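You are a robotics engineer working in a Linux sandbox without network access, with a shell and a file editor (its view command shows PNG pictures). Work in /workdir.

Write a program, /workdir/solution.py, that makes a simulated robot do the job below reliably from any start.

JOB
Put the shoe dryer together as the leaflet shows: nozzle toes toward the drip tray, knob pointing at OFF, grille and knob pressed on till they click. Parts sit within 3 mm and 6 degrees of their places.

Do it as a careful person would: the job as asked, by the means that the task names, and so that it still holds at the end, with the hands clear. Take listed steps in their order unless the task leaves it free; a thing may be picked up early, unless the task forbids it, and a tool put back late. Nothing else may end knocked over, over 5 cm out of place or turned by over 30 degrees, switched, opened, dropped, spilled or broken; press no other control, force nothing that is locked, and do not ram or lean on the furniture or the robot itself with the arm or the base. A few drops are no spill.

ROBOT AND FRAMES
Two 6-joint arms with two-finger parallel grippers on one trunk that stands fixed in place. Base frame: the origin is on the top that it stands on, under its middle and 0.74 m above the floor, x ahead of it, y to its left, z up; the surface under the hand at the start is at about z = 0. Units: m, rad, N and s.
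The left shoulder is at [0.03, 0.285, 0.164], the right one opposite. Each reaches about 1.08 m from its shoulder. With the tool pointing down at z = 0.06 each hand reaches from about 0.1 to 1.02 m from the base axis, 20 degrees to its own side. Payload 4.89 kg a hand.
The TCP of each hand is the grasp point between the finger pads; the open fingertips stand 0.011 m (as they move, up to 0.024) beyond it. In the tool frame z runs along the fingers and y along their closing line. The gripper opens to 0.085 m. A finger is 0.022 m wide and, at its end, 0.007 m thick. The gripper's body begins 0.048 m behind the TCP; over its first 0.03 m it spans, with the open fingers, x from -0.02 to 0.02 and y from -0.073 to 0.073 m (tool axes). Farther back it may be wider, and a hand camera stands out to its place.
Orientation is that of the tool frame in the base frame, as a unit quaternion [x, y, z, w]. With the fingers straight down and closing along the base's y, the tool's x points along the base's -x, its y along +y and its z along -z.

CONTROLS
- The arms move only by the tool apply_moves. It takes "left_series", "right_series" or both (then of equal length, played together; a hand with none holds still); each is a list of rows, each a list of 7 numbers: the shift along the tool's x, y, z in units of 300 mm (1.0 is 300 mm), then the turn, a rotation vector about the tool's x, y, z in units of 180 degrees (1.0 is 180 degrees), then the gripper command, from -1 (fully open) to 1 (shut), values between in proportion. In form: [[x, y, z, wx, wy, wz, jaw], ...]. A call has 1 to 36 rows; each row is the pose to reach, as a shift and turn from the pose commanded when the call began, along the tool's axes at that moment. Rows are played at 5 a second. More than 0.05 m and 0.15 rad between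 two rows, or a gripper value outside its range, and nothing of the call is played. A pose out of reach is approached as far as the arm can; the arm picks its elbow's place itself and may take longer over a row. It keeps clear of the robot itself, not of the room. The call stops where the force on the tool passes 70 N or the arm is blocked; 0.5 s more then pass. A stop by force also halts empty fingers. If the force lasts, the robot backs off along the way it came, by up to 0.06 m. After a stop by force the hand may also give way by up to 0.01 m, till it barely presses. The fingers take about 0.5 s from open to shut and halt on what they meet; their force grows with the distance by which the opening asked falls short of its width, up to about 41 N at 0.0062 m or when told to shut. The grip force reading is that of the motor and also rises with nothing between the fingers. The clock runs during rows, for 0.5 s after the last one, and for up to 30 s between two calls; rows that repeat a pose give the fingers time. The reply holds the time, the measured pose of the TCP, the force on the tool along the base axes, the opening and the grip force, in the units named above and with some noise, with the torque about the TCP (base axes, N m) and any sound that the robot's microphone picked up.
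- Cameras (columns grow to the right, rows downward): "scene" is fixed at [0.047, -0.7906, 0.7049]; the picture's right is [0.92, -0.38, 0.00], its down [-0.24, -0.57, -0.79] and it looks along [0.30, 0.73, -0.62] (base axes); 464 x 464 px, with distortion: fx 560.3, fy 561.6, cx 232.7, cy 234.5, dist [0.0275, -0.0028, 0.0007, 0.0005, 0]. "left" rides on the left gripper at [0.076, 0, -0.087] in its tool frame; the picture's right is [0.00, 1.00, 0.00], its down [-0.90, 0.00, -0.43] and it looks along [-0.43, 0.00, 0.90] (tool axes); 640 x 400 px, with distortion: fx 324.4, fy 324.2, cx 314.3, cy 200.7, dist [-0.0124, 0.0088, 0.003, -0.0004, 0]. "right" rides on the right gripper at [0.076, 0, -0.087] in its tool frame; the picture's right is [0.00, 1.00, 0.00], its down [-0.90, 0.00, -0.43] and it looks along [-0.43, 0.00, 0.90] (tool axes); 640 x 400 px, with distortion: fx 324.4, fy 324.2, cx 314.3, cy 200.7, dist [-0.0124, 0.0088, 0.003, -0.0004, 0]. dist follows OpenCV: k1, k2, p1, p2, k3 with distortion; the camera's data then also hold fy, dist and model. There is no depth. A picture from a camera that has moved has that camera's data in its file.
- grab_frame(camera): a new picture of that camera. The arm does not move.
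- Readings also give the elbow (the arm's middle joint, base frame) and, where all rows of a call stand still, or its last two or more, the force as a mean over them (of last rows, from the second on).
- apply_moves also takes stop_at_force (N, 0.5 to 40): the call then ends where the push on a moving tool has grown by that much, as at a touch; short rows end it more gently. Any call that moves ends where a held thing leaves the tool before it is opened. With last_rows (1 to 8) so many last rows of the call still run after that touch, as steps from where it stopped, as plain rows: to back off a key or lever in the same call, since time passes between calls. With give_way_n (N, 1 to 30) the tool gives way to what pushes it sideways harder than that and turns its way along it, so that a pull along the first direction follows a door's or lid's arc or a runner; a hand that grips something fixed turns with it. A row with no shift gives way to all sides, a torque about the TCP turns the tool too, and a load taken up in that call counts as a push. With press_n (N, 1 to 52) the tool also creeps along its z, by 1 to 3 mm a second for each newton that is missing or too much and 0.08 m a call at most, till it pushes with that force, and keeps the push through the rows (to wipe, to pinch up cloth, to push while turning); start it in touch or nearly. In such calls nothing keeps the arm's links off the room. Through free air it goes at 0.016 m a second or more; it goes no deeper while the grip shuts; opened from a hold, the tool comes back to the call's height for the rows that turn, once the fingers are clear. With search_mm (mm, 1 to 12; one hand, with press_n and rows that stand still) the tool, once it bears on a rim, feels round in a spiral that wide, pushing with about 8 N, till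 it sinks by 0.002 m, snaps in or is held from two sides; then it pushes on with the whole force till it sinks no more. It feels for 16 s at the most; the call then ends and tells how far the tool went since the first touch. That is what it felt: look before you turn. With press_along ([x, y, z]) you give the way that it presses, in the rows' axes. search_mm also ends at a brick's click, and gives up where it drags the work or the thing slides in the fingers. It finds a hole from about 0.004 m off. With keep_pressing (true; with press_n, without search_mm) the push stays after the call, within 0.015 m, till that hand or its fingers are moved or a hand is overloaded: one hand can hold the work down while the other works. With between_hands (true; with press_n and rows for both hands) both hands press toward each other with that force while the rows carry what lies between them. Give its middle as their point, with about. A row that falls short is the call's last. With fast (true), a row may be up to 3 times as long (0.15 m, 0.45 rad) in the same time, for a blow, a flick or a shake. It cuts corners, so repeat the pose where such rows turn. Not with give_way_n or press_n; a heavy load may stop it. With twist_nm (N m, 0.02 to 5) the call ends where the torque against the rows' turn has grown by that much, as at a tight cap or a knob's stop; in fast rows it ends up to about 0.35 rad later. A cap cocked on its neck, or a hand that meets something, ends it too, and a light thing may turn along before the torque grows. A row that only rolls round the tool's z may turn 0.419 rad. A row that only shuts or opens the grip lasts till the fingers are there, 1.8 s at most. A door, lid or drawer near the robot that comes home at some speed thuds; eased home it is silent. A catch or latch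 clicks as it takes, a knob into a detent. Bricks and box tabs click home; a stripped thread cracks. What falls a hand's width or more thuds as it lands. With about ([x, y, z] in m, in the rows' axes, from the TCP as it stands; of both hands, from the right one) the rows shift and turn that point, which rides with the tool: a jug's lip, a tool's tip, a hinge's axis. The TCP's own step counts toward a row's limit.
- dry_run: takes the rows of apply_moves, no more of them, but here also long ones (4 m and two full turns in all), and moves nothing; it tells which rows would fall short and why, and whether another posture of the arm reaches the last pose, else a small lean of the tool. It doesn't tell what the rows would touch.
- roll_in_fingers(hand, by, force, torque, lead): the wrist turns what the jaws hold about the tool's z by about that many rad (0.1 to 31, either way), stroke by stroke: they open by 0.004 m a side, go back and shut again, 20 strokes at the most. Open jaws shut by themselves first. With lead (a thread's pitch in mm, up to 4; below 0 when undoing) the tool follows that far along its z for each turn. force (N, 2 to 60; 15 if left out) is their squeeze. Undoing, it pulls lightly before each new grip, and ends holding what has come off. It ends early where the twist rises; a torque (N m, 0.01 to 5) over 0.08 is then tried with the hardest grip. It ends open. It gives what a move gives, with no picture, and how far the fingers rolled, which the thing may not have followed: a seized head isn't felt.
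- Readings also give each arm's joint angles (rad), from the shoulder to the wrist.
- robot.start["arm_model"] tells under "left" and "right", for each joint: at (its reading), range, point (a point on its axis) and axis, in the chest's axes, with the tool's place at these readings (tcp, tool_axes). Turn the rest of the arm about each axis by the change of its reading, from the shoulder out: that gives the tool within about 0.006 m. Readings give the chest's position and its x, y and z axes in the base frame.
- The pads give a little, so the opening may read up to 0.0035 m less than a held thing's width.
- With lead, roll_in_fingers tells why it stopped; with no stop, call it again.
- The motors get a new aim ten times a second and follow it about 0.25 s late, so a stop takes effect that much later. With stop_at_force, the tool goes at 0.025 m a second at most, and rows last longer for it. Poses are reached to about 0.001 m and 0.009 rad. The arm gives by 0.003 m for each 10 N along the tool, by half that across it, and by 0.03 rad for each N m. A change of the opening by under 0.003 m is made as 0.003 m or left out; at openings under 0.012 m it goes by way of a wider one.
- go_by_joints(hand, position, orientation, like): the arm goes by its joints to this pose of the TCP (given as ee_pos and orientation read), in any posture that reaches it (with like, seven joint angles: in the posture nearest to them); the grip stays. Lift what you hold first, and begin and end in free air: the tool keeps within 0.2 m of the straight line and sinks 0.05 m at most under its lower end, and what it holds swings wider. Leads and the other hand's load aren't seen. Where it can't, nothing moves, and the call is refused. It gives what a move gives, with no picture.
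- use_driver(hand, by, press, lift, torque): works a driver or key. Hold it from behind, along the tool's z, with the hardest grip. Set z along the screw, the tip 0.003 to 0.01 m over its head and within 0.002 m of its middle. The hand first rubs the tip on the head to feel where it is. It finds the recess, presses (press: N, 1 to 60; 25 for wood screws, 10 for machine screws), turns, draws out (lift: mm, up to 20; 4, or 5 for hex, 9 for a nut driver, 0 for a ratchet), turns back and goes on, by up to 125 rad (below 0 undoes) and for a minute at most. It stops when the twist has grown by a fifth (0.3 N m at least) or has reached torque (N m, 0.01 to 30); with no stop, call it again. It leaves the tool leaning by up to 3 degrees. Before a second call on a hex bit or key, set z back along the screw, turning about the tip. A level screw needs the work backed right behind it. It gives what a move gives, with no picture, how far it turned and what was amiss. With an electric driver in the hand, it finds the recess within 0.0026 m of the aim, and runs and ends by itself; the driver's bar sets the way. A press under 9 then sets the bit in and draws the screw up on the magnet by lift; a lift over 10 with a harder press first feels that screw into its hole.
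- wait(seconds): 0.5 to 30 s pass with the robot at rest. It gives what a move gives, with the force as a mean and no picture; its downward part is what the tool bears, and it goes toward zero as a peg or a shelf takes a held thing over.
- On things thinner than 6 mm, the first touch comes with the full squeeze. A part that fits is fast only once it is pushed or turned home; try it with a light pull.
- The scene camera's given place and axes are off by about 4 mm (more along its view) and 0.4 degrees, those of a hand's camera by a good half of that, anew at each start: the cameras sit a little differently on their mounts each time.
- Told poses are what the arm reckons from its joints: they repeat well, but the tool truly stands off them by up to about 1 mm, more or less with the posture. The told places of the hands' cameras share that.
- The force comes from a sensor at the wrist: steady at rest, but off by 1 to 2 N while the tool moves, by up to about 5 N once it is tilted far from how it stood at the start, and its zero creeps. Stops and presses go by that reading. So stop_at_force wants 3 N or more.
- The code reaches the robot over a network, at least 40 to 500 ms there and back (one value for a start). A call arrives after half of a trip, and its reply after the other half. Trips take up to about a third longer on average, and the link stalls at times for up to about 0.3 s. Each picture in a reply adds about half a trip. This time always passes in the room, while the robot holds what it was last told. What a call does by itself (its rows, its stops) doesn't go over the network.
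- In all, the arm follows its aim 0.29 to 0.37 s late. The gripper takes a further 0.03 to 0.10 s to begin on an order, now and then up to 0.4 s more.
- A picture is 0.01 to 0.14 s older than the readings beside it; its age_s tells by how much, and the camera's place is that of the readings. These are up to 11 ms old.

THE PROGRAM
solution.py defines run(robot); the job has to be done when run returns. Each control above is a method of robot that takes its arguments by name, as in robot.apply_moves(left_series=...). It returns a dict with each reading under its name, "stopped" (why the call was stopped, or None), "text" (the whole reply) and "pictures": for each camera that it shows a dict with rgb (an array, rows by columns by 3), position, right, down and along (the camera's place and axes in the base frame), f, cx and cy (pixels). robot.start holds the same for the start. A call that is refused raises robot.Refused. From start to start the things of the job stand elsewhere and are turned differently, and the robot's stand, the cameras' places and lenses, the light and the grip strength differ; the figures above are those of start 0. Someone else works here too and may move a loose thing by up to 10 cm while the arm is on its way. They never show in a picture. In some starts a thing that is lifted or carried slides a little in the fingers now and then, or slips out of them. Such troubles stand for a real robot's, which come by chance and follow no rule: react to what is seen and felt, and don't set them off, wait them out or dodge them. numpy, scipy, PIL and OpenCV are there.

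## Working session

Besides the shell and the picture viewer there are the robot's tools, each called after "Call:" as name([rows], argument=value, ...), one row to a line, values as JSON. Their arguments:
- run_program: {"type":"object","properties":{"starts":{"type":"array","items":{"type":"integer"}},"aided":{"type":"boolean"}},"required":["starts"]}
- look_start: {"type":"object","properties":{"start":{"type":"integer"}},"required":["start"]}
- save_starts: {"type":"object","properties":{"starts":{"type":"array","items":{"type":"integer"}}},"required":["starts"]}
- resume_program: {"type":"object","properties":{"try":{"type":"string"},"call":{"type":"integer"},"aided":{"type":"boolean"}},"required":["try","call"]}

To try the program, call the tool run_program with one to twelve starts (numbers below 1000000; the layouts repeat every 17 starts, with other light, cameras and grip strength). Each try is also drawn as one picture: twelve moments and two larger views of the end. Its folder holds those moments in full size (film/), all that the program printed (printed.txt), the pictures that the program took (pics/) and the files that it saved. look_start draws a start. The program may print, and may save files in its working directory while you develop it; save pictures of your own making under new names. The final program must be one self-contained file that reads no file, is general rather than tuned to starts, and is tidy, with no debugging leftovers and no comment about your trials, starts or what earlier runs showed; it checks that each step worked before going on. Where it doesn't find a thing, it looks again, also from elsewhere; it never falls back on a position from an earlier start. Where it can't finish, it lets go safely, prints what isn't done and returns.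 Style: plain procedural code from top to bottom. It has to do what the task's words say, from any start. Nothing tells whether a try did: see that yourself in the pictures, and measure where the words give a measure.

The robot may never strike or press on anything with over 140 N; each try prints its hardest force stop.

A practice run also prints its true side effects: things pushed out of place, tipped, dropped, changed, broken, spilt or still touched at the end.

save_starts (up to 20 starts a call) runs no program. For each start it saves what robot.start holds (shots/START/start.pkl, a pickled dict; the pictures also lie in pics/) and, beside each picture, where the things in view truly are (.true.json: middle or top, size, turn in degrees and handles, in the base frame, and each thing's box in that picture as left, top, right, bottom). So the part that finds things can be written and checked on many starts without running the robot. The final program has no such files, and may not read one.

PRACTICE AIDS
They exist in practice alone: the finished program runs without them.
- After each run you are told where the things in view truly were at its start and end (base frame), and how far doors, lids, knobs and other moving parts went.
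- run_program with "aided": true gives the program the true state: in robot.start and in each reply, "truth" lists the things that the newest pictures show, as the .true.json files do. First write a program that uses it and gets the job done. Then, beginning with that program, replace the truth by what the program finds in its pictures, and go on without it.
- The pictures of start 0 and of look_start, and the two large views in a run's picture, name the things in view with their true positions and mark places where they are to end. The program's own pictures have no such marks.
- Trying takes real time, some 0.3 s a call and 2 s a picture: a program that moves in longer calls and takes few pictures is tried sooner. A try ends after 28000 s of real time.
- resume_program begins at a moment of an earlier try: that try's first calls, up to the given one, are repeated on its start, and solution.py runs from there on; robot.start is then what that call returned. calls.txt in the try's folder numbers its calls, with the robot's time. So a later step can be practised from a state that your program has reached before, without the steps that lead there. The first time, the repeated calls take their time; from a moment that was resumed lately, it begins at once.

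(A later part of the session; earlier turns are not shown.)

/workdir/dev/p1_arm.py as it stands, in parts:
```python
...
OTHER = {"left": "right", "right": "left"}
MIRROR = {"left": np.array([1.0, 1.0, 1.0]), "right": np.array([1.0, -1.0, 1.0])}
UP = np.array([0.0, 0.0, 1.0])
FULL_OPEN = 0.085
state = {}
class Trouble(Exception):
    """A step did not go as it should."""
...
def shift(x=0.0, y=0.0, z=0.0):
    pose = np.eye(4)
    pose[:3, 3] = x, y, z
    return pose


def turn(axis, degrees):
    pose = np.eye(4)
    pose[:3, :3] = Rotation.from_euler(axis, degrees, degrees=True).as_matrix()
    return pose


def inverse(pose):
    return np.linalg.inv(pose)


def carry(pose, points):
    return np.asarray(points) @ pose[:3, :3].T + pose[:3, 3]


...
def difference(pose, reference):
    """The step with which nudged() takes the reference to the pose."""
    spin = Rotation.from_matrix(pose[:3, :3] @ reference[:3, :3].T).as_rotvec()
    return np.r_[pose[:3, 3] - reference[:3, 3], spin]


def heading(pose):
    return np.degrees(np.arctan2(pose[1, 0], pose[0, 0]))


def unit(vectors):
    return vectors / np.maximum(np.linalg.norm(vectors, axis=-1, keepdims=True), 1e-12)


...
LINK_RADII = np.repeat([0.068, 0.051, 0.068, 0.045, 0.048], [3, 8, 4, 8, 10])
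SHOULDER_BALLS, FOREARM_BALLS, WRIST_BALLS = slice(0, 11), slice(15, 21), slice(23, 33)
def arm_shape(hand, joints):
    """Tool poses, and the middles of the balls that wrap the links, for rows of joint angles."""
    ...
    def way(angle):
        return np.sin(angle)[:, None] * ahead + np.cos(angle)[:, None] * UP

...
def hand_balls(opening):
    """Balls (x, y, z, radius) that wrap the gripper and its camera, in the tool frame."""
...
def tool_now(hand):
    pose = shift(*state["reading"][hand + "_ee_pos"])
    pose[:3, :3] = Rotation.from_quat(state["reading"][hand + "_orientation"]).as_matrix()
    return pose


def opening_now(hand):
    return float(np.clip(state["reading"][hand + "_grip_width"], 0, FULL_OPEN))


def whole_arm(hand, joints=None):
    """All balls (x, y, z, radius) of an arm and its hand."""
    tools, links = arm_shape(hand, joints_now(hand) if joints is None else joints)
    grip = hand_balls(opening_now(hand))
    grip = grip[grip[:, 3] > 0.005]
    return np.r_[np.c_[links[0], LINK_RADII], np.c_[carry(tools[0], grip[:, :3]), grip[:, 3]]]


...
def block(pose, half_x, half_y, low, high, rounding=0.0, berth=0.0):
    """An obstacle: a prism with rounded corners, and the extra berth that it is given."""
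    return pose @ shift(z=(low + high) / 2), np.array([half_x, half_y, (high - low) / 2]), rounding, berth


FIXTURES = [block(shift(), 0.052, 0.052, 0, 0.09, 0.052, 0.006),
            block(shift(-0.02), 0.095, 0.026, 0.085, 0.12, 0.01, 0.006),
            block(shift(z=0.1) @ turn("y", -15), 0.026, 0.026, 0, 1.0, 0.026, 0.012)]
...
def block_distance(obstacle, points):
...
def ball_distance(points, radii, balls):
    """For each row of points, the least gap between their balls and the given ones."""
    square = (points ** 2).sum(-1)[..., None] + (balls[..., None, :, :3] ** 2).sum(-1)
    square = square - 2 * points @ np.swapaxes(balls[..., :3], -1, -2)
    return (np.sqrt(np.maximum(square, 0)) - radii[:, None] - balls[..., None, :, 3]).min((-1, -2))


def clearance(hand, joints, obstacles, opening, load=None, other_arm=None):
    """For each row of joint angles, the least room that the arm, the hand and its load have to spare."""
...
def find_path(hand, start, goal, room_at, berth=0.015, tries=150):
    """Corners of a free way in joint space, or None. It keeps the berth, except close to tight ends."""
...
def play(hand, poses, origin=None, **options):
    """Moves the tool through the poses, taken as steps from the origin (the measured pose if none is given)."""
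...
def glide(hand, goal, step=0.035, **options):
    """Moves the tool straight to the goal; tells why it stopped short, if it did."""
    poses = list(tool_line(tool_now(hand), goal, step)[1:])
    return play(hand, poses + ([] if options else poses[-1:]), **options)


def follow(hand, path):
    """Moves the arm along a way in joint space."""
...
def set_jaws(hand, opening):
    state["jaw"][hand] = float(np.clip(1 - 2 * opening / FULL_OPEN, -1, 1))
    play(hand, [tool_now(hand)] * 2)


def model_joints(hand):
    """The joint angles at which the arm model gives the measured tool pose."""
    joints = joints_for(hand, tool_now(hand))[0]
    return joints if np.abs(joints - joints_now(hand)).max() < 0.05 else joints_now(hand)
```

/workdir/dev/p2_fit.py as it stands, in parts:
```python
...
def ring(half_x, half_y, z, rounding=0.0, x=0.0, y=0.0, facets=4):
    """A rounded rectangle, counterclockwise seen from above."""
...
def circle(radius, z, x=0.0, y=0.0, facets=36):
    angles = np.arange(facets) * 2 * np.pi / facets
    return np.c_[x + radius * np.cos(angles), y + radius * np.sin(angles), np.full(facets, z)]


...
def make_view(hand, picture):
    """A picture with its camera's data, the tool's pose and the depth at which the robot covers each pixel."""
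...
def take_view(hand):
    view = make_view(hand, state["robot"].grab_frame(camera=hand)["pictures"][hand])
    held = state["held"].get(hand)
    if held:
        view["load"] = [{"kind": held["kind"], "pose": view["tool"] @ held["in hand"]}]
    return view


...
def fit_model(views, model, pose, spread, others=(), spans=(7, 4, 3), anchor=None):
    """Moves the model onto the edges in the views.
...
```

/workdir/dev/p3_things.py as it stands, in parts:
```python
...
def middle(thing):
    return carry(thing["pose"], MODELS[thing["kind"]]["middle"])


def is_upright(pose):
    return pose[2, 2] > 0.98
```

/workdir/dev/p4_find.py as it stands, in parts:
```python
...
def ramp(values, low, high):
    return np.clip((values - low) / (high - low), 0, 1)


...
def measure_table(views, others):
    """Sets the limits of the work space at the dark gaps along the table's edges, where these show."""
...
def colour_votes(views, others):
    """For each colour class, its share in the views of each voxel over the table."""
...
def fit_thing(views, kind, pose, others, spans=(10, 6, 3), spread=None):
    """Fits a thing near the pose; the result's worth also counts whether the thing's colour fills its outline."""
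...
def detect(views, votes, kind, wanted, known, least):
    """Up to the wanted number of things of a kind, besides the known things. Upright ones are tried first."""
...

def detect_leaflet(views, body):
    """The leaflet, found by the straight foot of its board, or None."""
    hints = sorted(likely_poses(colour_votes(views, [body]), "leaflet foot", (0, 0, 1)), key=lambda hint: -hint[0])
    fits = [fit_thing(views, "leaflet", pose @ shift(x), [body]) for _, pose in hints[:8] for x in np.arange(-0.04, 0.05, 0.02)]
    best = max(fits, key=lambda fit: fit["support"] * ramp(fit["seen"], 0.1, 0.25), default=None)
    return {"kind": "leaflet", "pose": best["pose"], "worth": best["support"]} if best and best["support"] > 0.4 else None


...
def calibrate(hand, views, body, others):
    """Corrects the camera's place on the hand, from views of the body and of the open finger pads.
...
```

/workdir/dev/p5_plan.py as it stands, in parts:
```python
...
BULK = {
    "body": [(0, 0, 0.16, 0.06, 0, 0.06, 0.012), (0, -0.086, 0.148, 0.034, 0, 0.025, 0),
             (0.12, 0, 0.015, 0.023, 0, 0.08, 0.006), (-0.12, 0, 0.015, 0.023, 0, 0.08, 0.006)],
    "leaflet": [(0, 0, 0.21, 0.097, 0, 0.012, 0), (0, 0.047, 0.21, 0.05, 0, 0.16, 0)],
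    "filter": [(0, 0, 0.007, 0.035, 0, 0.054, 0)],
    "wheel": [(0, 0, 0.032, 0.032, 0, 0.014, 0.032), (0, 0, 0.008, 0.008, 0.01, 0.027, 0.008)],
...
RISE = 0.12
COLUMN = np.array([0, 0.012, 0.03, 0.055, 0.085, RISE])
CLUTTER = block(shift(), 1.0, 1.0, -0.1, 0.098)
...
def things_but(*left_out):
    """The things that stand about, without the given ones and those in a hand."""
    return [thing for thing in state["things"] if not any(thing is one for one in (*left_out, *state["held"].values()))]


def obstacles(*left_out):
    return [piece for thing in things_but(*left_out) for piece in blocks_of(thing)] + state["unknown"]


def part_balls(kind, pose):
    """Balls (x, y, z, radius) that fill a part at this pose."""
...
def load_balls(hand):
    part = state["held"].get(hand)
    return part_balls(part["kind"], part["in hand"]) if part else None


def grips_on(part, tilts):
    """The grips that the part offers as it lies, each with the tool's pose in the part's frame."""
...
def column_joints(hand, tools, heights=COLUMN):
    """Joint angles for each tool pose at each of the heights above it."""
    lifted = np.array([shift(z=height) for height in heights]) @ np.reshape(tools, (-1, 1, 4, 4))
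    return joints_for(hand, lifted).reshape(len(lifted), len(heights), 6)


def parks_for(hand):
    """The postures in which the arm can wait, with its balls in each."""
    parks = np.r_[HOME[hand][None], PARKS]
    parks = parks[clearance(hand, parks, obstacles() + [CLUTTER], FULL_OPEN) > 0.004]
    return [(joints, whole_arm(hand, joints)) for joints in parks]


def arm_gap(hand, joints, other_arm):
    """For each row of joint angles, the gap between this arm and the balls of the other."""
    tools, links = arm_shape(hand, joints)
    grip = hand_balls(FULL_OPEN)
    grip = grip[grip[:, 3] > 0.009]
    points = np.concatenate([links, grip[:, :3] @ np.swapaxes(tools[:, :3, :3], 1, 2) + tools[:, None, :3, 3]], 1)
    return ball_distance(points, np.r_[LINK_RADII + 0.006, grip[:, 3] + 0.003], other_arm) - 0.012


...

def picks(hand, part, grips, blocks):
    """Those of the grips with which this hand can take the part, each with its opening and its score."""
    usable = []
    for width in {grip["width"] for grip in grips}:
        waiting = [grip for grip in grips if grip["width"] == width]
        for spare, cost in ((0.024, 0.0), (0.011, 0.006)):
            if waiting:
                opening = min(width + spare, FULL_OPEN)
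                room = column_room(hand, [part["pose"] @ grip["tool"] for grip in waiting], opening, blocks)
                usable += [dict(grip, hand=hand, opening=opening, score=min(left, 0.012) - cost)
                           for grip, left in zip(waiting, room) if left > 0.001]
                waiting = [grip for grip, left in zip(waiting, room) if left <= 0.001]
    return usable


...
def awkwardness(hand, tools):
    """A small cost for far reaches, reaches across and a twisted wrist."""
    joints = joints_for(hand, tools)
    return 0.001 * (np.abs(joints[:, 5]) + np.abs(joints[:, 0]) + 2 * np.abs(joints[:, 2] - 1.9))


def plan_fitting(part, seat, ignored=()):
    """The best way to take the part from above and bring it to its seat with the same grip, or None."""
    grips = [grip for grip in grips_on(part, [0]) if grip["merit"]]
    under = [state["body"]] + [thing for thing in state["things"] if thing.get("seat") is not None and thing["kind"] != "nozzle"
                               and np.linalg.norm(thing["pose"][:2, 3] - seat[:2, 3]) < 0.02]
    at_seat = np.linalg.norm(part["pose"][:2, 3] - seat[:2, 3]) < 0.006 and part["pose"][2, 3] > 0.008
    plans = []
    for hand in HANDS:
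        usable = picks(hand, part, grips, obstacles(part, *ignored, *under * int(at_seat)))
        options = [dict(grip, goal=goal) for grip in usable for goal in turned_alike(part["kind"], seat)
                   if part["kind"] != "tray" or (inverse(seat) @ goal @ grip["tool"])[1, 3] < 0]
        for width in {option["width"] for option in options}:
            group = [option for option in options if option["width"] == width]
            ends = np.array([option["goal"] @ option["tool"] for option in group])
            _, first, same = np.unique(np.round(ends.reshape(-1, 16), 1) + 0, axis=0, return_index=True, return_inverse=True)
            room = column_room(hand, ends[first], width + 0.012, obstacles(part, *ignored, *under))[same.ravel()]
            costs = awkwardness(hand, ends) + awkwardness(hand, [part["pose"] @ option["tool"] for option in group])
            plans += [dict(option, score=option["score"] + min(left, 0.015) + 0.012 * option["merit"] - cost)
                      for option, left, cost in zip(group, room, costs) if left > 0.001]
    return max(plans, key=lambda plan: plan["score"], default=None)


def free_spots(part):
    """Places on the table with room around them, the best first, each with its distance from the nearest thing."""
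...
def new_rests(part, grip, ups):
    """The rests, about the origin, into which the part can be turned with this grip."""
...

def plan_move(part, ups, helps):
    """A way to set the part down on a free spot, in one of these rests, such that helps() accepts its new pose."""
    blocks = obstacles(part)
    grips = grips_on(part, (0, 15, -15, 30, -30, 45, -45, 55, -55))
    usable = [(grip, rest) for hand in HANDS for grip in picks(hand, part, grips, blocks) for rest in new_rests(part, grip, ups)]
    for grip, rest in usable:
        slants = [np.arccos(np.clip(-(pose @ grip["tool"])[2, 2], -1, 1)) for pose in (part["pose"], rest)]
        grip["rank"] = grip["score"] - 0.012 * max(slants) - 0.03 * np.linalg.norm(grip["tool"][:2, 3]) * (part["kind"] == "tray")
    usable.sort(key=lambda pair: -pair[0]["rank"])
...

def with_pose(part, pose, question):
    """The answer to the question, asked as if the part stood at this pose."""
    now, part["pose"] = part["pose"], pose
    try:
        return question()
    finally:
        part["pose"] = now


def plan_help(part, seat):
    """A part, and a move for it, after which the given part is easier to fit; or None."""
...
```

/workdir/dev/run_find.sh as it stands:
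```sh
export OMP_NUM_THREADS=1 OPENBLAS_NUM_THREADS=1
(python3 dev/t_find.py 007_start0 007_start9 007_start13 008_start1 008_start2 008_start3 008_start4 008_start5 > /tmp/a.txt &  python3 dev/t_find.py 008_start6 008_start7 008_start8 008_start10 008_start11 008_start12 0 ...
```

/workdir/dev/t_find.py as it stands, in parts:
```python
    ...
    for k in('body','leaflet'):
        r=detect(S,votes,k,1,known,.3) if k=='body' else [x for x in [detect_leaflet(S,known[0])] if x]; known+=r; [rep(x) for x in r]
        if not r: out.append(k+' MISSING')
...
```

```bash
cd /workdir
python3 - <<'E'
s=open('dev/p5_plan.py').read()
a=s.index('def arm_gap('); b=s.index('def picks(')
s=s[:a]+'''def arm_gap(hand, joints, other_arm, loads=None):
    """For each row of joint angles, the gap that this arm and its load leave to the balls of the other arm."""
    tools, links = arm_shape(hand, joints)
    grip = hand_balls(FULL_OPEN)
    grip = grip[grip[:, 3] > 0.009]
    points = np.concatenate([links, grip[:, :3] @ np.swapaxes(tools[:, :3, :3], 1, 2) + tools[:, None, :3, 3]], 1)
    gaps = ball_distance(points, np.r_[LINK_RADII + 0.006, grip[:, 3] + 0.003], other_arm) - 0.012
    return gaps if loads is None else np.minimum(gaps, ball_distance(loads[..., :3], loads[0, :, 3], other_arm) - 0.008)


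def column_room(hand, tools, opening, blocks, kind, poses):
    """For each tool pose, the room that is left on the way straight up from it, the other arm making way.

    The hand lifts a part of the given kind from the pose that goes with that tool pose.
    """
    joints = column_joints(hand, tools)
    room = np.where(np.abs(np.diff(joints, axis=1)).max((1, 2)) < 0.5, 1.0, -1.0)
    for level in range(len(COLUMN)):
        good = room > 0
        room[good] = np.minimum(room[good], clearance(hand, joints[good, level], blocks, opening))
    good = np.flatnonzero(room > 0)
    if len(good):
        rows, balls = joints[good][:, 1::2].reshape(-1, 6), part_balls(kind, np.eye(4))
        loads = np.array([np.c_[carry(poses[k], balls[:, :3]) + height * UP, balls[:, 3]] for k in good for height in COLUMN[1::2]])
        own = arm_shape(hand, rows)[1][:, SHOULDER_BALLS]
        own = np.concatenate([own, np.broadcast_to(LINK_RADII[SHOULDER_BALLS, None], own.shape[:2] + (1,))], 2)
        own = (ball_distance(loads[..., :3], balls[:, 3], own) - 0.008).reshape(-1, 3).min(1)
        gaps = [arm_gap(hand, rows, parked, loads).reshape(-1, 3).min(1) for _, parked in parks_for(OTHER[hand])]
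        room[good] = np.min([room[good], own, np.max(gaps, 0) - 0.004], 0)
    return room


'''+s[b:]
s=s.replace('''room = column_room(hand, [part["pose"] @ grip["tool"] for grip in waiting], opening, blocks)''','''tools = [part["pose"] @ grip["tool"] for grip in waiting]
                room = column_room(hand, tools, opening, blocks, part["kind"], [part["pose"]] * len(tools))''')
s=s.replace('''            room = column_room(hand, ends[first], width + 0.012, obstacles(part, *ignored, *under))[same.ravel()]
''','''            room = column_room(hand, ends[first], width + 0.012, obstacles(part, *under), part["kind"],
                               [group[k]["goal"] for k in first])[same.ravel()]
''').replace("def plan_fitting(part, seat, ignored=()):","def plan_fitting(part, seat):").replace("obstacles(part, *ignored, *under * int(at_seat))","obstacles(part, *under * int(at_seat))")
a=s.index('def plan_move('); b=s.index('def with_pose(')
s=s[:a]+'''def plan_setting_down(part, options, helps):
    """A free spot for the part, by one of the options (grips, each with a rest), such that helps() accepts its pose there."""
    blocks, balls = obstacles(part), part_balls(part["kind"], np.eye(4))
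    for spot in free_spots(part) if options else ():
        plans = []
        for option in options:
            goals = np.array([shift(*spot) @ turn("z", yaw) @ option["rest"] for yaw in range(0, 360, 30)])
            points = np.array([carry(goal, balls[:, :3]) for goal in goals])
            x, y = points[..., 0], points[..., 1]
            gaps = [x + 0.04, state["far wall"] - x, state["left wall"] - y, state["right edge"] + y]
            gaps = (np.min(gaps + [block_distance(piece, points) for piece in FIXTURES + blocks], 0) - balls[:, 3]).min(1)
            goals, gaps = goals[gaps > 0.008], gaps[gaps > 0.008]
            if len(goals):
                tools, opening = goals @ option["tool"], min(option["width"] + 0.016, FULL_OPEN)
                room = column_room(option["hand"], tools, opening, blocks, part["kind"], goals)
                plans += [dict(option, goal=goal, score=option["score"] + min(left, 0.012) + 0.3 * min(gap, 0.03) - cost)
                          for goal, left, gap, cost in zip(goals, room, gaps, awkwardness(option["hand"], tools)) if left > 0.001]
        for plan in sorted(plans, key=lambda plan: -plan["score"])[:9:3]:
            if helps(plan["goal"]):
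                return plan
    return None


def plan_move(part, ups, helps):
    """A way to take the part and set it down in one of these rests, such that helps() accepts its new pose."""
    grips, options = grips_on(part, (0, 15, -15, 30, -30, 45, -45, 55, -55)), []
    for hand in HANDS:
        found = []
        for grip in picks(hand, part, grips, obstacles(part)):
            off_centre = np.linalg.norm(grip["tool"][:2, 3]) * (part["kind"] == "tray")
            for rest in new_rests(part, grip, ups):
                slant = max(np.arccos(np.clip(-(pose @ grip["tool"])[2, 2], -1, 1)) for pose in (part["pose"], rest))
                found.append(dict(grip, rest=rest, score=grip["score"] - 0.012 * slant - 0.03 * off_centre))
        options += sorted(found, key=lambda option: -option["score"])[:5]
    return plan_setting_down(part, options, helps)


'''+s[b:]
open('dev/p5_plan.py','w').write(s)
E
cat > dev/p6_look.py <<'E'

# ---------------------------------------------------------------- getting about

def route(hand, goal, other_arm):
    blocks, load = obstacles() + [CLUTTER], load_balls(hand)
    return find_path(hand, model_joints(hand), goal, lambda joints: clearance(hand, joints, blocks, opening_now(hand), load, other_arm))


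def park(hand):
    """Takes the arm to the first waiting posture that it can get to."""
    for joints, _ in parks_for(hand):
        path = route(hand, joints, whole_arm(OTHER[hand]))
        if path:
            follow(hand, path)
            state["parked"].add(hand)
            return


def go(hand, tool, down=0.0, insist=True):
    """Brings the tool to a pose from which it can go straight down by so much; the other arm makes way.

    Tells whether there was a way. Unless it is to insist, it gives up where the other arm would have to dodge.
    """
    other, column = OTHER[hand], column_joints(hand, tool, np.linspace(0, -down, 4))[0]
    load = load_balls(hand)
    if np.isnan(column).any() or clearance(hand, column[0], obstacles() + [CLUTTER], opening_now(hand), load)[0] < 0:
        return False
    if load is not None:
        load = np.array([np.c_[carry(pose, load[:, :3]), load[:, 3]] for pose in arm_shape(hand, column)[0]])
    for _ in range(2):
        choices = [(None, whole_arm(other))] * (other in state["parked"]) + parks_for(other)[:None if insist else 1]
        gaps = [min(arm_gap(hand, column, balls, load).min(), 0.02) for _, balls in choices]
        for k in np.argsort(-np.array(gaps), kind="stable")[:4]:
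            joints, balls = choices[k]
            dodge = gaps[k] > 0.002 and (joints is None or route(other, joints, whole_arm(hand)))
            path = dodge and route(hand, column[0], balls)
            if path:
                if joints is not None:
                    follow(other, dodge)
                state["parked"] = {other}
                follow(hand, path)
                return True
        if not insist or max(gaps, default=0) <= 0.002:
            break
        park(hand)
    return False


def rise_clear(hand):
    """Lifts the hand straight up until it and its load are clear of the things below."""
    tool, load = tool_now(hand), load_balls(hand)
    heights = np.arange(0, 0.2, 0.02)
    room = clearance(hand, column_joints(hand, tool, heights)[0], obstacles() + [CLUTTER], opening_now(hand), load)
    height = heights[np.argmax(np.minimum(room, 0.012))]
    if height:
        glide(hand, shift(z=height) @ tool, 0.01, stop_at_force=12)


# ---------------------------------------------------------------- looking

COUNTS = {"tray": 1, "nozzle": 2, "wheel": 1, "filter": 1, "grille": 1, "tube": 4, "knob": 1}

# Places of the left camera, where it looks and the hand's heading; the right camera takes their mirror images.
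SURVEYS = [
    [((0.42, 0.3, 0.46), (0.42, 0.37), 0), ((0.45, 0.08, 0.46), (0.47, 0.05), 0), ((0.24, 0.04, 0.42), (0.16, 0.06), 0),
     ((0.26, 0.16, 0.4), (0.13, 0.26), -30), ((0.32, 0.27, 0.44), (0.25, 0.42), 0), ((0.32, 0.52, 0.44), (0.25, 0.5), 0)],
    [((0.5, 0.3, 0.42), (0.6, 0.38), 0), ((0.36, 0.2, 0.4), (0.42, 0.12), 40), ((0.3, -0.1, 0.4), (0.3, -0.2), 0),
     ((0.14, -0.14, 0.4), (0.03, -0.2), 20), ((0.3, -0.3, 0.4), (0.16, -0.45), 30), ((0.38, 0.35, 0.38), (0.36, 0.5), -20)]]


def look(hand, eye, target, yaw, insist=False):
    """A view from the eye toward the target, or None where the arm can't get there."""
    along = unit(np.subtract(target, eye))
    for heading_now in np.radians(yaw + np.array([0, 25, -25])):
        camera = shift(*eye)
        right = unit(np.cross([np.cos(heading_now), np.sin(heading_now), 0], along))
        camera[:3, :3] = np.c_[right, np.cross(along, right), along]
        if go(hand, camera @ inverse(state["told mount"][hand]), insist=insist):
            return take_view(hand)
    return None


def survey(places):
    views = [look(hand, eye * MIRROR[hand], np.r_[target, 0] * MIRROR[hand], yaw * MIRROR[hand][1])
             for hand in HANDS for eye, target, yaw in places]
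    return [view for view in views if view]


def look_around(hands, point, distance, ways, enough):
    """Views of a point from several of the ways (heading, slant), each by the first hand that gets there."""
    views = []
    for yaw, slant in ways:
        ahead = np.array([np.cos(np.radians(yaw)), np.sin(np.radians(yaw)), 0])
        eye = point + distance * (UP * np.cos(np.radians(slant)) - ahead * np.sin(np.radians(slant)))
        for hand in hands if len(views) < enough else ():
            view = look(hand, eye, point + 0.02 * ahead, yaw)
            if view:
                views.append(view)
                break
    return views


def move_body(pose):
    """Takes note of the body's pose; the parts that sit in it go along."""
    for thing in state["things"]:
        if thing.get("seat") is not None:
            thing["pose"] = pose @ inverse(state["body"]["pose"]) @ thing["pose"]
    state["body"]["pose"] = pose


def recheck(views, *skipped):
    """Looks whether the things that the views show still stand where they did. Those that don't are lost."""
    for thing in things_but(*skipped):
        if thing.get("seat") is None:
            fit = fit_thing(views, thing["kind"], thing["pose"], things_but(thing), (7, 4, 3))
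            if fit["seen"] > 0.6 and fit["worth"] < 0.4:
                lose(thing)
            elif fit["seen"] > 0.6 and fit["worth"] > 0.75 and thing is not state["body"]:
                thing["pose"] = fit["pose"]


def lose(thing):
    """Takes note that a thing is no longer where it was, and has to be looked for there."""
    state["lost"].append(middle(thing))
    if thing["kind"] in COUNTS:
        state["things"] = [other for other in state["things"] if other is not thing]
    else:
        thing["lost"] = True


def missing():
    kinds = [thing["kind"] for thing in state["things"] if not thing.get("lost")]
    return [kind for kind, count in {"body": 1, "leaflet": 1, **COUNTS}.items() for _ in range(count - kinds.count(kind))]


def find_large(views, least):
    """Looks in the views for the body and the leaflet, if they are missing."""
    for kind in ("body", "leaflet"):
        if kind in missing() and (kind == "body" or "body" not in missing()):
            if kind == "body":
                found = detect(views, colour_votes(views, []), "body", 1, [], least)
            else:
                found = detect_leaflet(views, state["body"], least)
            if found and kind not in state:
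                state[kind] = found[0]
                state["things"].append(found[0])
            elif found:
                if kind == "body":
                    move_body(found[0]["pose"])
                state[kind].update(pose=found[0]["pose"], lost=False)


def find_parts(views, least):
    """Looks in the views for the parts that are missing."""
    kinds = [kind for kind in COUNTS if kind in missing()]
    votes = colour_votes(views, things_but()) if kinds else None
    for kind in kinds:
        bar = least + 0.08 * (KINDS[kind][0] == "dark") - 0.05 * (kind == "filter")
        state["things"] += detect(views, votes, kind, missing().count(kind), things_but(), bar)


def find_lost(hands):
    """Looks for whatever is missing: first about where it was last, then all over the table."""
    views = []
    spots = [np.r_[spot[:2], 0.03] for spot in state["lost"][-2:]]
    rounds = [lambda spot=spot: look_around(hands, spot, 0.38, ((0, 0), (90, 20), (-90, 20), (180, 20), (0, 25)), 3) for spot in spots]
    for more, least in [(more, 0.65) for more in rounds] + [(lambda: survey(SURVEYS[0]), 0.6), (lambda: survey(SURVEYS[1]), 0.52)]:
        if missing():
            views += more()
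            recheck(views)
            find_large(views, least)
            find_parts(views, least)
    state["lost"] = []


def explore():
    """Finds the table's edges and all things on it, and calibrates both hand cameras on the way."""
    for hand in HANDS:
        make_view(hand, state["reading"]["pictures"][hand])
    reach = np.max([(balls[:, :2] + balls[:, 3:]).max(0) for balls in map(whole_arm, HANDS)], 0)
    state.update({"far wall": max(0.69, reach[0] + 0.012), "left wall": max(0.54, reach[1] + 0.012), "right edge": 0.66})
    for hand in HANDS:
        tool = tool_now(hand)
        glide(hand, shift(z=max(0.34 - tool[2, 3], 0)) @ tool)
    views = []
    for places in SURVEYS:
        if "leaflet" not in state:
            views += survey(places)
            measure_table(views, [])
            find_large(views, 0.4)
    if "body" not in state:
        raise Trouble("the dryer body was not found")
    if "leaflet" in state:
        state["unknown"] = []
    body = state["body"]
    for hand in HANDS:
        views += look_around([hand], body["pose"][:3, 3] + 0.06 * UP, 0.26, ((0, 0), (90, 15), (180, 25), (-90, 15)), 4)
        pose, agreement = calibrate(hand, [view for view in views if view["hand"] == hand], body["pose"], things_but(body))
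        if agreement < 0.8:
            print(f"the {hand} camera's views of the body agree poorly")
        body["pose"] = pose
        state["calibrated"].add(hand)
    recheck(views)
    measure_table(views, things_but())
    find_parts(views, 0.6)
    recheck(views)
    if missing():
        views += survey(SURVEYS[1])
        find_parts(views, 0.52)
E
cat > dev/p7_job.py <<'E'

# ---------------------------------------------------------------- handling parts

# The seats in the leaflet's order: the kind of part, its place in the body's frame, how far above
# that place it enters, and the number of the seat whose part carries it.
SEATS = [("filter", (-0.07, 0, 0.022), 0.038, None), ("wheel", (0, 0, 0.022), 0.038, None),
         ("knob", (0.07, -0.01, 0.06), 0.011, None), ("grille", (0, 0, 0.054), 0.007, None),
         ("tray", (0, -0.09, 0.014), 0.011, None),
         ("tube", (0.12, 0, 0.06), 0.02, None), ("tube", (-0.12, 0, 0.06), 0.02, None),
         ("tube", (0.12, 0, 0.135), 0.02, 5), ("tube", (-0.12, 0, 0.135), 0.02, 6),
         ("nozzle", (0.12, 0, 0.21), 0.02, 7), ("nozzle", (-0.12, 0, 0.21), 0.02, 8)]
CLICKING = ("knob", "grille")
PECKS = 0.001 * np.array([(0, 0), (0, 0), (0.8, 0), (-0.8, 0), (0, 0.8), (0, -0.8), (1.1, 1.1), (-1.1, -1.1), (1.1, -1.1), (-1.1, 1.1)])


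def part_in(number):
    return next((thing for thing in state["things"] if thing.get("seat") == number), None)


def seat_pose(number):
    """Where the part of this seat belongs: in the body, or on the tube that carries it."""
    _, place, _, carrier = SEATS[number]
    pose = state["body"]["pose"] @ shift(*place)
    if carrier is not None and part_in(carrier):
        pose[:2, 3] = carry(part_in(carrier)["pose"], [0, 0, 0.075])[:2]
    return pose


def nearest_alike(kind, seat, pose):
    """The seat, turned into that one of its equal poses which lies nearest to the given pose."""
    angle = heading(inverse(seat) @ pose)
    period = 360 if kind == "knob" else KINDS[kind][1]
    return seat @ turn("z", period * round(angle / period) if period else angle)


def foot(kind, pose):
    """The corners of a part's underside."""
    _, _, half_x, half_y, *_ = BULK[kind][0]
    return carry(pose, ring(half_x, half_y, 0) if KINDS[kind][1] else circle(half_x, 0, facets=4))


def held_pose(hand):
    return tool_now(hand) @ state["held"][hand]["in hand"]


def check_hold(hand):
    """Raises Trouble, with the part noted as lost, if it is no longer between the fingers."""
    part = state["held"].get(hand)
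    if part and not max(part["width"] - 0.006, 0.0012) < opening_now(hand) < part["width"] + 0.008:
        part["pose"] = held_pose(hand)
        del state["held"][hand]
        lose(part)
        raise Trouble(f"the {part['kind']} is not in the fingers")


def take(part, plan):
    """Goes over the part, looks at it once more, grips it and lifts it."""
    hand, kind = plan["hand"], part["kind"]
    set_jaws(hand, plan["opening"])
    if not go(hand, shift(z=RISE) @ part["pose"] @ plan["tool"], RISE):
        raise Trouble(f"no way to the {kind}")
    view = take_view(hand)
    recheck([view], part)
    on_table = part["pose"][2, 3] < 0.008 or not is_upright(part["pose"])
    fit = fit_thing([view], kind, part["pose"], things_but(part), spread=None if on_table else (0.002,) * 3 + (0.03,) * 3)
    if fit["seen"] > 0.3 and fit["support"] < 0.5:
        lose(part)
        raise Trouble(f"the {kind} is not where it was")
    if fit["seen"] > 0.3:
        moved = np.linalg.norm(foot(kind, fit["pose"]) - foot(kind, part["pose"]), axis=1).max()
        part["pose"] = fit["pose"]
        if moved > 0.007:
            raise Trouble(f"the {kind} has moved")
    if state["lost"]:
        raise Trouble("something has been moved")
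    tool = part["pose"] @ plan["tool"]
    glide(hand, shift(z=RISE - 0.015) @ tool)
    if glide(hand, shift(z=0.004) @ tool, 0.005, stop_at_force=6) or glide(hand, tool, 0.002, stop_at_force=6):
        lose(part)
        raise Trouble(f"the fingers met something on their way down to the {kind}")
    set_jaws(hand, 0)
    hold = inverse(tool_now(hand)) @ part["pose"]
    part.update({"in hand": shift(y=(inverse(plan["tool"])[1, 3] - hold[1, 3])) @ hold, "width": plan["width"], "seat": None})
    state["held"][hand] = part
    check_hold(hand)
    start = tool_now(hand)
    stopped = glide(hand, shift(z=0.04 if not on_table else 0.012) @ start, 0.004, stop_at_force=12)
    check_hold(hand)
    if stopped:
        raise Trouble(f"the {kind} does not come up")
    glide(hand, shift(z=RISE) @ start, 0.025)
    check_hold(hand)


def let_go(hand):
    """Opens the fingers a little and lifts the hand clear."""
    part = state["held"][hand]
    part["pose"] = held_pose(hand)
    del state["held"][hand]
    set_jaws(hand, min(part["width"] + 0.012, FULL_OPEN))
    start = tool_now(hand)
    play(hand, [shift(z=height) @ start for height in (0.003, 0.008, 0.015, 0.025, 0.04, 0.065, 0.095, RISE, RISE)])


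def measure_held(hand, view):
    """Finds how the part sits in the fingers, from a view of the hand's own camera."""
    part = state["held"][hand]
    model, before = MODELS[part["kind"]], part["in hand"]
    views = [dict(view, tool=np.eye(4), load=[])]
    spin = 0.05 if part["kind"] == "knob" else 0.008
    fit = fit_model(views, model, before, (0.001, 0.0003, 0.001, 0.006, 0.015, spin), spans=(8, 5, 3))
    if fit["support"] < 0.8:
        starts = [shift(x, 0, z) @ turn("y", pitch) @ before for x, z, pitch in (
            (0, 0, 0), (0, 0.004, 0), (0, 0.009, 0), (0, -0.004, 0), (0.004, 0, 0), (-0.004, 0, 0), (0, 0.003, 7), (0, 0.003, -7))]
        fits = [fit_model(views, model, start, (0.004, 0.0004, 0.004, 0.008, 0.08, spin), spans=(16, 10, 5, 3)) for start in starts]
        slid = max(fits, key=lambda other: other["support"])
        fit = slid if slid["support"] > fit["support"] + 0.07 else fit
    if fit["support"] < 0.4:
        raise Trouble(f"the {part['kind']} can't be made out in the fingers")
    part["in hand"] = fit["pose"]
    view["load"] = [{"kind": part["kind"], "pose": view["tool"] @ fit["pose"]}]


def measure_seat(views, number):
    """Finds the body, and the tube that carries this seat, afresh in close views."""
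    body, carrier = state["body"], SEATS[number][3]
    fit = fit_model(views, MODELS["body"], body["pose"], (0.002, 0.002, 0.0004, 0.002, 0.002, 0.01), things_but(body), (8, 5, 3))
    if fit["support"] < 0.55:
        lose(body)
        raise Trouble("the dryer body is not where it was")
    move_body(fit["pose"])
    if carrier is not None:
        tube = part_in(carrier)
        fit = fit_model(views, MODELS["tube"], tube["pose"], (0.0007, 0.0007, 0.0004, 0.003, 0.003, 0.015), things_but(tube), (8, 5, 3))
        if fit["seen"] > 0.25 and fit["support"] < 0.35:
            lose(tube)
            raise Trouble("a tube has come off")
        tube["pose"] = fit["pose"]


def hold_at(hand, goal):
    """Brings the held part to a pose, and trims what the arm leaves of the way."""
    kind = state["held"][hand]["kind"]
    for attempt in range(4):
        miss = foot(kind, goal) - foot(kind, held_pose(hand))
        if np.linalg.norm(miss[:, :2], axis=1).max() < (0.0005 if kind == "tray" else 0.0002) and np.abs(miss[:, 2]).max() < 0.0008:
            break
        tool = goal @ inverse(state["held"][hand]["in hand"])
        if attempt and np.abs(miss - miss.mean(0)).max() < 0.0003:
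            tool = shift(*miss.mean(0)) @ tool_now(hand)
        stopped = glide(hand, tool, 0.012)
        check_hold(hand)
        if stopped:
            raise Trouble(f"the {kind} met something: {stopped}")


def press(hand, force, rows, **options):
    """Presses the held part straight down; tells whether a click was heard."""
    play(hand, [tool_now(hand)] * rows, press_n=force, press_along=[float(x) for x in -tool_now(hand)[2, :3]], **options)
    check_hold(hand)
    return "snap" in str(state["reading"].get("heard")) or "click" in str(state["reading"].get("heard"))


def insert(hand, number):
    """Lines the held part up over its seat by sight, and brings it home by feel."""
    kind, _, entry, _ = SEATS[number]

    def sight():
        view = take_view(hand)
        measure_held(hand, view)
        measure_seat([view], number)
        seat = nearest_alike(kind, seat_pose(number), held_pose(hand))
        return seat, (foot(kind, held_pose(hand))[:, 2] - seat[2, 3]).max()

    seat, _ = sight()
    if np.linalg.norm(difference(seat, held_pose(hand))[3:5]) > 0.2:
        raise Trouble(f"the {kind} sits too crooked in the fingers")
    hold_at(hand, shift(z=entry + 0.008) @ seat)
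    seat, _ = sight()
    for attempt, peck in enumerate(PECKS):
        aim = shift(*state["body"]["pose"][:3, :2] @ peck) @ seat
        hold_at(hand, shift(z=entry + 0.004) @ aim)
        drop = held_pose(hand)[2, 3] - seat[2, 3] + 0.002
        glide(hand, shift(z=-drop) @ tool_now(hand), 0.002, stop_at_force=3.5)
        clicked = press(hand, 6, 4)
        if attempt in (5, 9) and held_pose(hand)[2, 3] - seat[2, 3] > 0.004:
            clicked = press(hand, 10, 4, search_mm=4)
        seat, high = sight()
        if high < 0.0035 and kind in CLICKING:
            clicked = clicked or press(hand, 26, 10) or press(hand, 36, 8)
            if clicked:
                return
        elif high < 0.0025:
            return
        glide(hand, shift(z=max(entry + 0.004 - high, 0.004)) @ tool_now(hand), 0.003, stop_at_force=10)
        check_hold(hand)
        seat, _ = sight()
    raise Trouble(f"the {kind} does not go in")


def set_down(hand, goal):
    """Sets the held part down on the table, at about this pose."""
    part = state["held"][hand]
    if not go(hand, shift(z=RISE) @ goal @ inverse(part["in hand"]), RISE):
        raise Trouble(f"no way to set the {part['kind']} down")
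    view = take_view(hand)
    try:
        measure_held(hand, view)
    except Trouble as trouble:
        print(trouble)
    tool = goal @ inverse(part["in hand"])
    glide(hand, shift(z=RISE - 0.015) @ tool)
    if not glide(hand, shift(z=0.008) @ tool, 0.005, stop_at_force=5):
        glide(hand, shift(z=-0.006) @ tool, 0.0015, stop_at_force=3)
    check_hold(hand)
    let_go(hand)
    part["pose"] = shift(*(part["pose"] - goal)[:2, 3]) @ goal


def put_away(hand):
    """Sets the held part down wherever there is room, as near upright as the grip allows."""
    part = state["held"][hand]
    part["pose"] = held_pose(hand)
    grip = {"hand": hand, "tool": inverse(part["in hand"]), "width": part["width"], "score": 0}
    for up in KINDS[part["kind"]][2]:
        plan = plan_setting_down(part, [dict(grip, rest=rest) for rest in new_rests(part, grip, [up])], lambda pose: True)
        if plan:
            return set_down(hand, plan["goal"])
    raise Trouble(f"no room to set the {part['kind']} down")


def misfit(views, part):
    """Looks how a part sits in its seat; tells what is wrong, or None."""
    kind, number = part["kind"], part["seat"]
    seat = nearest_alike(kind, state["body"]["pose"] @ shift(*SEATS[number][1]), part["pose"])
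    lifts = [np.eye(4), shift(z=0.005), shift(z=0.01)]
    if kind == "tray":
        lifts += [shift(z=0.005) @ turn("y", pitch) for pitch in (2.2, -2.2)]
    spread = (0.001, 0.001, 0.002, 0.01, 0.015, 0.04)
    fits = [fit_model(views, MODELS[kind], seat @ lift, spread, things_but(part), (7, 4, 3)) for lift in lifts]
    fit = max(fits, key=lambda one: one["support"] + 0.05 * (one is fits[0]))
    if fit["seen"] < 0.25:
        return None
    if fit["support"] < 0.4:
        lose(part)
        return f"the {kind} is not in its place"
    error = difference(fit["pose"], seat)
    part["pose"] = fit["pose"]
    high = (foot(kind, fit["pose"])[:, 2] - seat[2, 3]).max()
    if np.linalg.norm(error[:2]) > 0.003 or high > 0.004 or np.linalg.norm(error[3:]) > 0.09:
        part["seat"] = None
        return f"the {kind} does not sit right"
    part["pose"] = shift(*error[:2]) @ seat @ turn("z", np.degrees(error[5]))
    return None


def fill_seat(number):
    """Fits a part into the seat, or moves a part so that one can be fitted."""
    kind, _, entry, _ = SEATS[number]
    seat = seat_pose(number)
    parts = [thing for thing in things_but() if thing["kind"] == kind and thing.get("seat") is None]
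    parts = [part for part in parts if np.linalg.norm(part["pose"][:2, 3] - seat[:2, 3]) < 0.02] or parts
    held = [(hand, part) for hand, part in state["held"].items()]
    if held:
        hand, part = held[0]
    else:
        plans = [(plan_fitting(part, seat), part) for part in parts]
        plan, part = max((pair for pair in plans if pair[0]), key=lambda pair: pair[0]["score"], default=(None, None))
        if not plan:
            part, plan = next(filter(None, (plan_help(part, seat) for part in parts)), (None, None))
            if not plan:
                raise Trouble(f"no {kind} is within reach")
            take(part, plan)
            return set_down(plan["hand"], plan["goal"])
        take(part, plan)
        hand, part["turn"] = plan["hand"], heading(inverse(seat) @ plan["goal"])
    height = max(entry + 0.04, RISE - seat[2, 3])
    if not go(hand, shift(z=height) @ seat_pose(number) @ turn("z", part["turn"]) @ inverse(part["in hand"]), height):
        raise Trouble(f"no way to the seat of the {kind}")
    insert(hand, number)
    let_go(hand)
    part["seat"] = number
    views = [take_view(hand)]
    measure_seat(views, number)
    wrong = misfit(views, part)
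    if wrong:
        raise Trouble(wrong)


def recover():
    """Gets the hands free and clear after trouble, and finds what has been lost."""
    for hand in HANDS:
        try:
            check_hold(hand)
        except Trouble as trouble:
            print(trouble)
        if hand not in state["held"] and state["jaw"][hand] > 0.99:
            set_jaws(hand, opening_now(hand) + 0.012)
        rise_clear(hand)
    if missing():
        hands = sorted(HANDS, key=lambda hand: (hand in state["held"], hand in state["parked"]))
        for hand in HANDS:
            if hand not in state["held"]:
                set_jaws(hand, FULL_OPEN)
        find_lost(hands)
    state["lost"] = []
    for hand in list(state["held"]):
        put_away(hand)


def inspect():
    """Looks the dryer over from several sides; tells what is wrong with it."""
    body = state["body"]
    for hand in HANDS:
        set_jaws(hand, FULL_OPEN)
    ways = [(heading(body["pose"]) + angle, 35) for angle in (90, 140, 40, -90, -140, -40, 180, 0)]
    views = look_around(HANDS, body["pose"][:3, 3] + 0.12 * UP, 0.38, [((yaw + 180) % 360 - 180, slant) for yaw, slant in ways], 3)
    measure_seat(views, 0)
    faults = [misfit(views, part_in(number)) for number, seat in enumerate(SEATS) if part_in(number) and seat[0] != "wheel"]
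    return [fault for fault in faults if fault]


def assemble():
    """Fills the seats in their order, then looks the whole over; goes back to whatever is not right."""
    troubles, inspections, unsettled = np.zeros(len(SEATS)), 0, False
    while troubles.max() < 8 and inspections < 4:
        empty = [number for number in range(len(SEATS)) if not part_in(number)]
        try:
            if unsettled:
                unsettled = False
                recover()
            elif empty:
                troubles[empty[0]] += 0.25
                fill_seat(empty[0])
            else:
                inspections += 1
                faults = inspect()
                if not faults:
                    return
                raise Trouble("; ".join(faults))
        except (Trouble, state["robot"].Refused) as trouble:
            print(trouble)
            troubles[empty[0] if empty else 0] += 1
            unsettled = True


def leave():
    """Lets go of whatever is held, without dropping it, and takes both hands out of the way."""
    for hand in list(state["held"]):
        try:
            put_away(hand)
        except Trouble:
            if hand in state["held"]:
                glide(hand, shift(z=-tool_now(hand)[2, 3]) @ tool_now(hand), 0.004, stop_at_force=4)
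                let_go(hand)
    for hand in sorted(HANDS, key=lambda hand: hand in state["parked"]):
        rise_clear(hand)
        park(hand)


def run(robot):
    state.clear()
    state.update({"robot": robot, "reading": robot.start, "jaw": {hand: -1.0 for hand in HANDS}, "mount": {}, "told mount": {},
                  "calibrated": set(), "table tint": {}, "things": [], "held": {}, "lost": [], "parked": set(),
                  "unknown": [block(shift(0.7, 0.02), 0.27, 0.36, 0, 0.275)]})
    for stage in (explore, assemble, leave):
        try:
            if stage is not assemble or "body" in state:
                stage()
        except (Trouble, robot.Refused) as trouble:
            print(trouble)
    undone = [seat[0] for number, seat in enumerate(SEATS) if not part_in(number)]
    print("Not done: " + ", ".join(undone) if undone else "The shoe dryer is put together.")
E
python3 - <<'E'
s=open('/workdir/dev/p4_find.py').read()
s=s.replace('''def detect_leaflet(views, body):
    """The leaflet, found by the straight foot of its board, or None."""''','''def detect_leaflet(views, body, least):
    """The leaflet, if the views show it, found by the straight foot of its board."""''')
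s=s.replace('''    best = max(fits, key=lambda fit: fit["support"] * ramp(fit["seen"], 0.1, 0.25), default=None)
    return {"kind": "leaflet", "pose": best["pose"], "worth": best["support"]} if best and best["support"] > 0.4 else None''','''    found = [{"kind": "leaflet", "pose": fit["pose"], "worth": fit["support"] * ramp(fit["seen"], 0.1, 0.25)} for fit in fits]
    return sorted((one for one in found if one["worth"] > least), key=lambda one: -one["worth"])[:1]''')
open('/workdir/dev/p4_find.py','w').write(s)
s=open('/workdir/dev/t_find.py').read()
s=s.replace("[x for x in [detect_leaflet(S,known[0])] if x]","detect_leaflet(S,known[0],.4)")
open('/workdir/dev/t_find.py','w').write(s)
E
grep -n "Refused" -r dev/x*.py | head -3; python3 -c "
import pickle; d=pickle.load(open('/workdir/shots/0/start.pkl','rb')); print([k for k in d]); print({k:(v if k!='rgb' else 0) for k,v in d['pictures']['left'].items()})"; cat runs/010_start5/printed.txt | head -50
```

```text
['stopped', 'text', 'time_s', 'left_ee_pos', 'left_orientation', 'left_ft_force', 'left_ft_torque', 'left_grip_width', 'left_grasp_force', 'left_joint angles', 'left_elbow', 'right_ee_pos', 'right_orientation', 'right_ft_force', 'right_ft_torque', 'right_grip_width', 'right_grasp_force', 'right_joint angles', 'right_elbow', 'chest position', 'chest axes', 'pictures', 'arm_model']
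{'position': array([0.4566, 0.1765, 0.3908]), 'right': array([-9.e-04,  1.e+00,  3.e-04]), 'down': array([9.028e-01, 7.000e-04, 4.300e-01]), 'along': array([ 4.300e-01,  5.000e-04, -9.028e-01]), 'f': 324.4, 'cx': 314.3, 'cy': 200.7, 'fy': 324.2, 'dist': array([-0.0124,  0.0088,  0.003 , -0.0004,  0.    ]), 'model': 'radial', 'age_s': 0.025, 'rgb': 0}
== charcoal filter
 grip [ 0.3  0.   0.3  0.6 -4.   1.7] F [-0.3 -0.1  0.7] T [-0.02 -0.06  0.  ] w 0.0141  
 off (1.5, 0) [ 0.  -1.5 39.7 -4.   0.  -0. ] F [-0.1  0.8  0.2] T [ 0.05 -0.06  0.02] w 0.0141  the force on the tool changed by as much as  
   search 23.7s [  0.5   0.9   2.9   8.   -2.  -42. ] F [-1.2  2.8  8.4] T [-0.03 -0.05  0.85] w 0.0144  {'the left tool went since the first touch': [0.0, 0.0013, -0.0002]}
time_s: 85.9
left_ee_pos: [0.3335, 0.1239, 0.091]
left_orientation: [0.021, 1.0, 0.004, 0.001]
left_ft_force: [-1.2, 2.8, 8.4]
left_mean force: [0.07, 1.51, 5.36]
left_ft_torque: [-0.03, -0.05, 0.85]
left_grip_width: 0.0144
left_grasp_force: 39.2
left_joint angles: [0.492, -0.037, 0.0, 2.318, 2.279, 1.58, 0.45]
left_elbow: [0.0429, 0.421, 0.5889]
right_ee_pos: [0.4311, -0.4005, 0.3484]
right_orientation: [0.0, 0.976, -0.001, -0.219]
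right_ft_force: [1.0, 0.7, -0.4]
right_mean force: [0.88, 0.49, -0.23]
right_ft_torque: [-0.07, 0.14, 0.09]
right_grip_width: 0.0848
right_grasp_force: 0.1
right_j
   truth in charcoal filter charcoal filter [0.333, 0.124, 0.049] 88.0 0 [0.022, 0.076] {}
 off (0, 2) [ 2.6  0.6 41.4 -2.   4.  -2. ] F [-0.2 -0.3 -0.2] T [ 0.04 -0.04 -0.01] w 0.0141  the force on the tool changed by as much as  
   search 13.3s [  1.3   1.1   3.2   4.    4.  -10. ] F [0.  0.5 0.3] T [-0.06 -0.07  0.  ] w 0.0141  it sank and bears again, or is held from two {'the left tool went since the first touch': [-0.0012, 0.0004, -0.0383]}
   truth in charcoal filter charcoal filter [0.334, 0.124, 0.049] 89.0 0 [0.022, 0.076] {}
 off (-2, -2) [-1.2  2.3 39.6 -2.  -6.  -2. ] F [ 0.4 -0.1 -0.4] T [ 0.02 -0.14  0.  ] w 0.0141  the force on the tool changed by as much as  
   search 5.1s [ 0.8  1.1  3.   2.   2.  -4. ] F [-1.  0.  1.] T [ 0.03 -0.13  0.02] w 0.0141  it sank and bears again, or is held from two {'the left tool went since the first touch': [0.0017, -0.0009, -0.0362]}
   truth in charcoal filter charcoal filter [0.333, 0.124, 0.049] 90.0 0 [0.022, 0.076] {}
 off (3, 1, 1) [ 1.4 -3.3 40.8 -0.   0.  14. ] F [-0.3  0.1  0.1] T [-0.03 -0.11  0.01] w 0.0141  the force on the tool changed by as much as  
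   search 10.9s [ 1.   0.9  3.  10.  -2.  -8. ] F [-0.1  0.1  0.9] T [-0.07 -0.06  0.01] w 0.0141  it sank and bears again, or is held from two {'the left tool went since the first touch': [-0.0005, 0.0043, -0.0379]}
   truth in charcoal filter charcoal filter [0.333, 0.124, 0.049] 89.0 0 [0.022, 0.076] {}
   truth after charcoal filter dryer body [0.302, 0.054, 0.04] -91.0 0 [0.0, 0.08] {}
   truth after charcoal filter charcoal filter [0.333, 0.124, 0.049] 89.0 0 [0.022, 0.076] {}
== fan wheel
 grip [-0.4  0.3  0.1 -2.   2.  -0. ] F [0.  0.2 0. ] T [-0.02  0.    0.02] w 0.0157  
 off (1.5, 0) [-0.1 -1.  13.  -4.   4.  -0. ] F [-0.4  1.   0.8] T [0.03 0.08 0.  ] w 0.0157  the force on the tool changed by as much as  
   search 3.6s [-1.2  0.6  0.4 -4.   2.  -0. ] F [0.3 0.5 1.2] T [0.03 0.04 0.01] w 0.0157  it sank and bears again, or is held from two {'the right tool went since the first touch': [-0.0005, 0.0006, -0.0098]}
   truth in fan wheel fan wheel [0.333, 0.054, 0.036] -9.0 0 [0.022, 0.049] {}
 off (0, 2) [ 1.5 -0.1 13.8  4.   0.   0. ] F [-0.4  0.1  0.5] T [0.02 0.06 0.01] w 0.0157  the force on the tool changed by as much as  
   search 3.6s [-0.8  1.   0.3  2.   2.   0. ] F [ 0.  -0.2  1.3] T [0.09 0.03 0.02] w 0.0157  it sank and bears again, or is held from two {'the right tool went since the first touch': [-0.0017, 0.0003, -0.0122]}
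   truth in fan wheel fan wheel [0.333, 0.054, 0.036] -9.0 0 [0.022, 0.049] {}
 off (-2, -2) [-1.6  1.6 10.1  2.   2.   0. ] F [ 0.4 -0.3 -0.2] T [0.05 0.06 0.  ] w 0.0157  the force on the tool changed by as much as  
   search 6.3s [-1.1  0.3  0.6  8.  -2.  10. ] F [0.2 0.5 0.5] T [-0.01  0.05  0.02] w 0.0157  it sank and bears again, or is held from two {'the right tool went since the first touch': [0.0003, -0.0011, 0.0002]}
   truth in fan wheel fan wheel [0.333, 0.054, 0.036] -8.0 0 [0.022, 0.05] {}
   truth after fan wheel dryer body [0.302, 0.054, 0.04] -91.0 0 [0.0, 0.08] {}
   truth after fan wheel fan wheel [0.332, 0.054, 0.036] -8.0 0 [0.022, 0.049] {}
== timer knob
 grip [ 0.2 -0.1 -0.5  0.6 -1.9 -3. ] F [ 0.  -0.3  0.3] T [ 0.05 -0.03  0.  ] w 0.0307  
 off (1.5, 0) [-0.4 -1.   8.5  4.   4.   4. ] F [-0.5  1.8  1.3] T [0.11 0.01 0.01] w 0.0307  the force on the tool changed by as much as  
```

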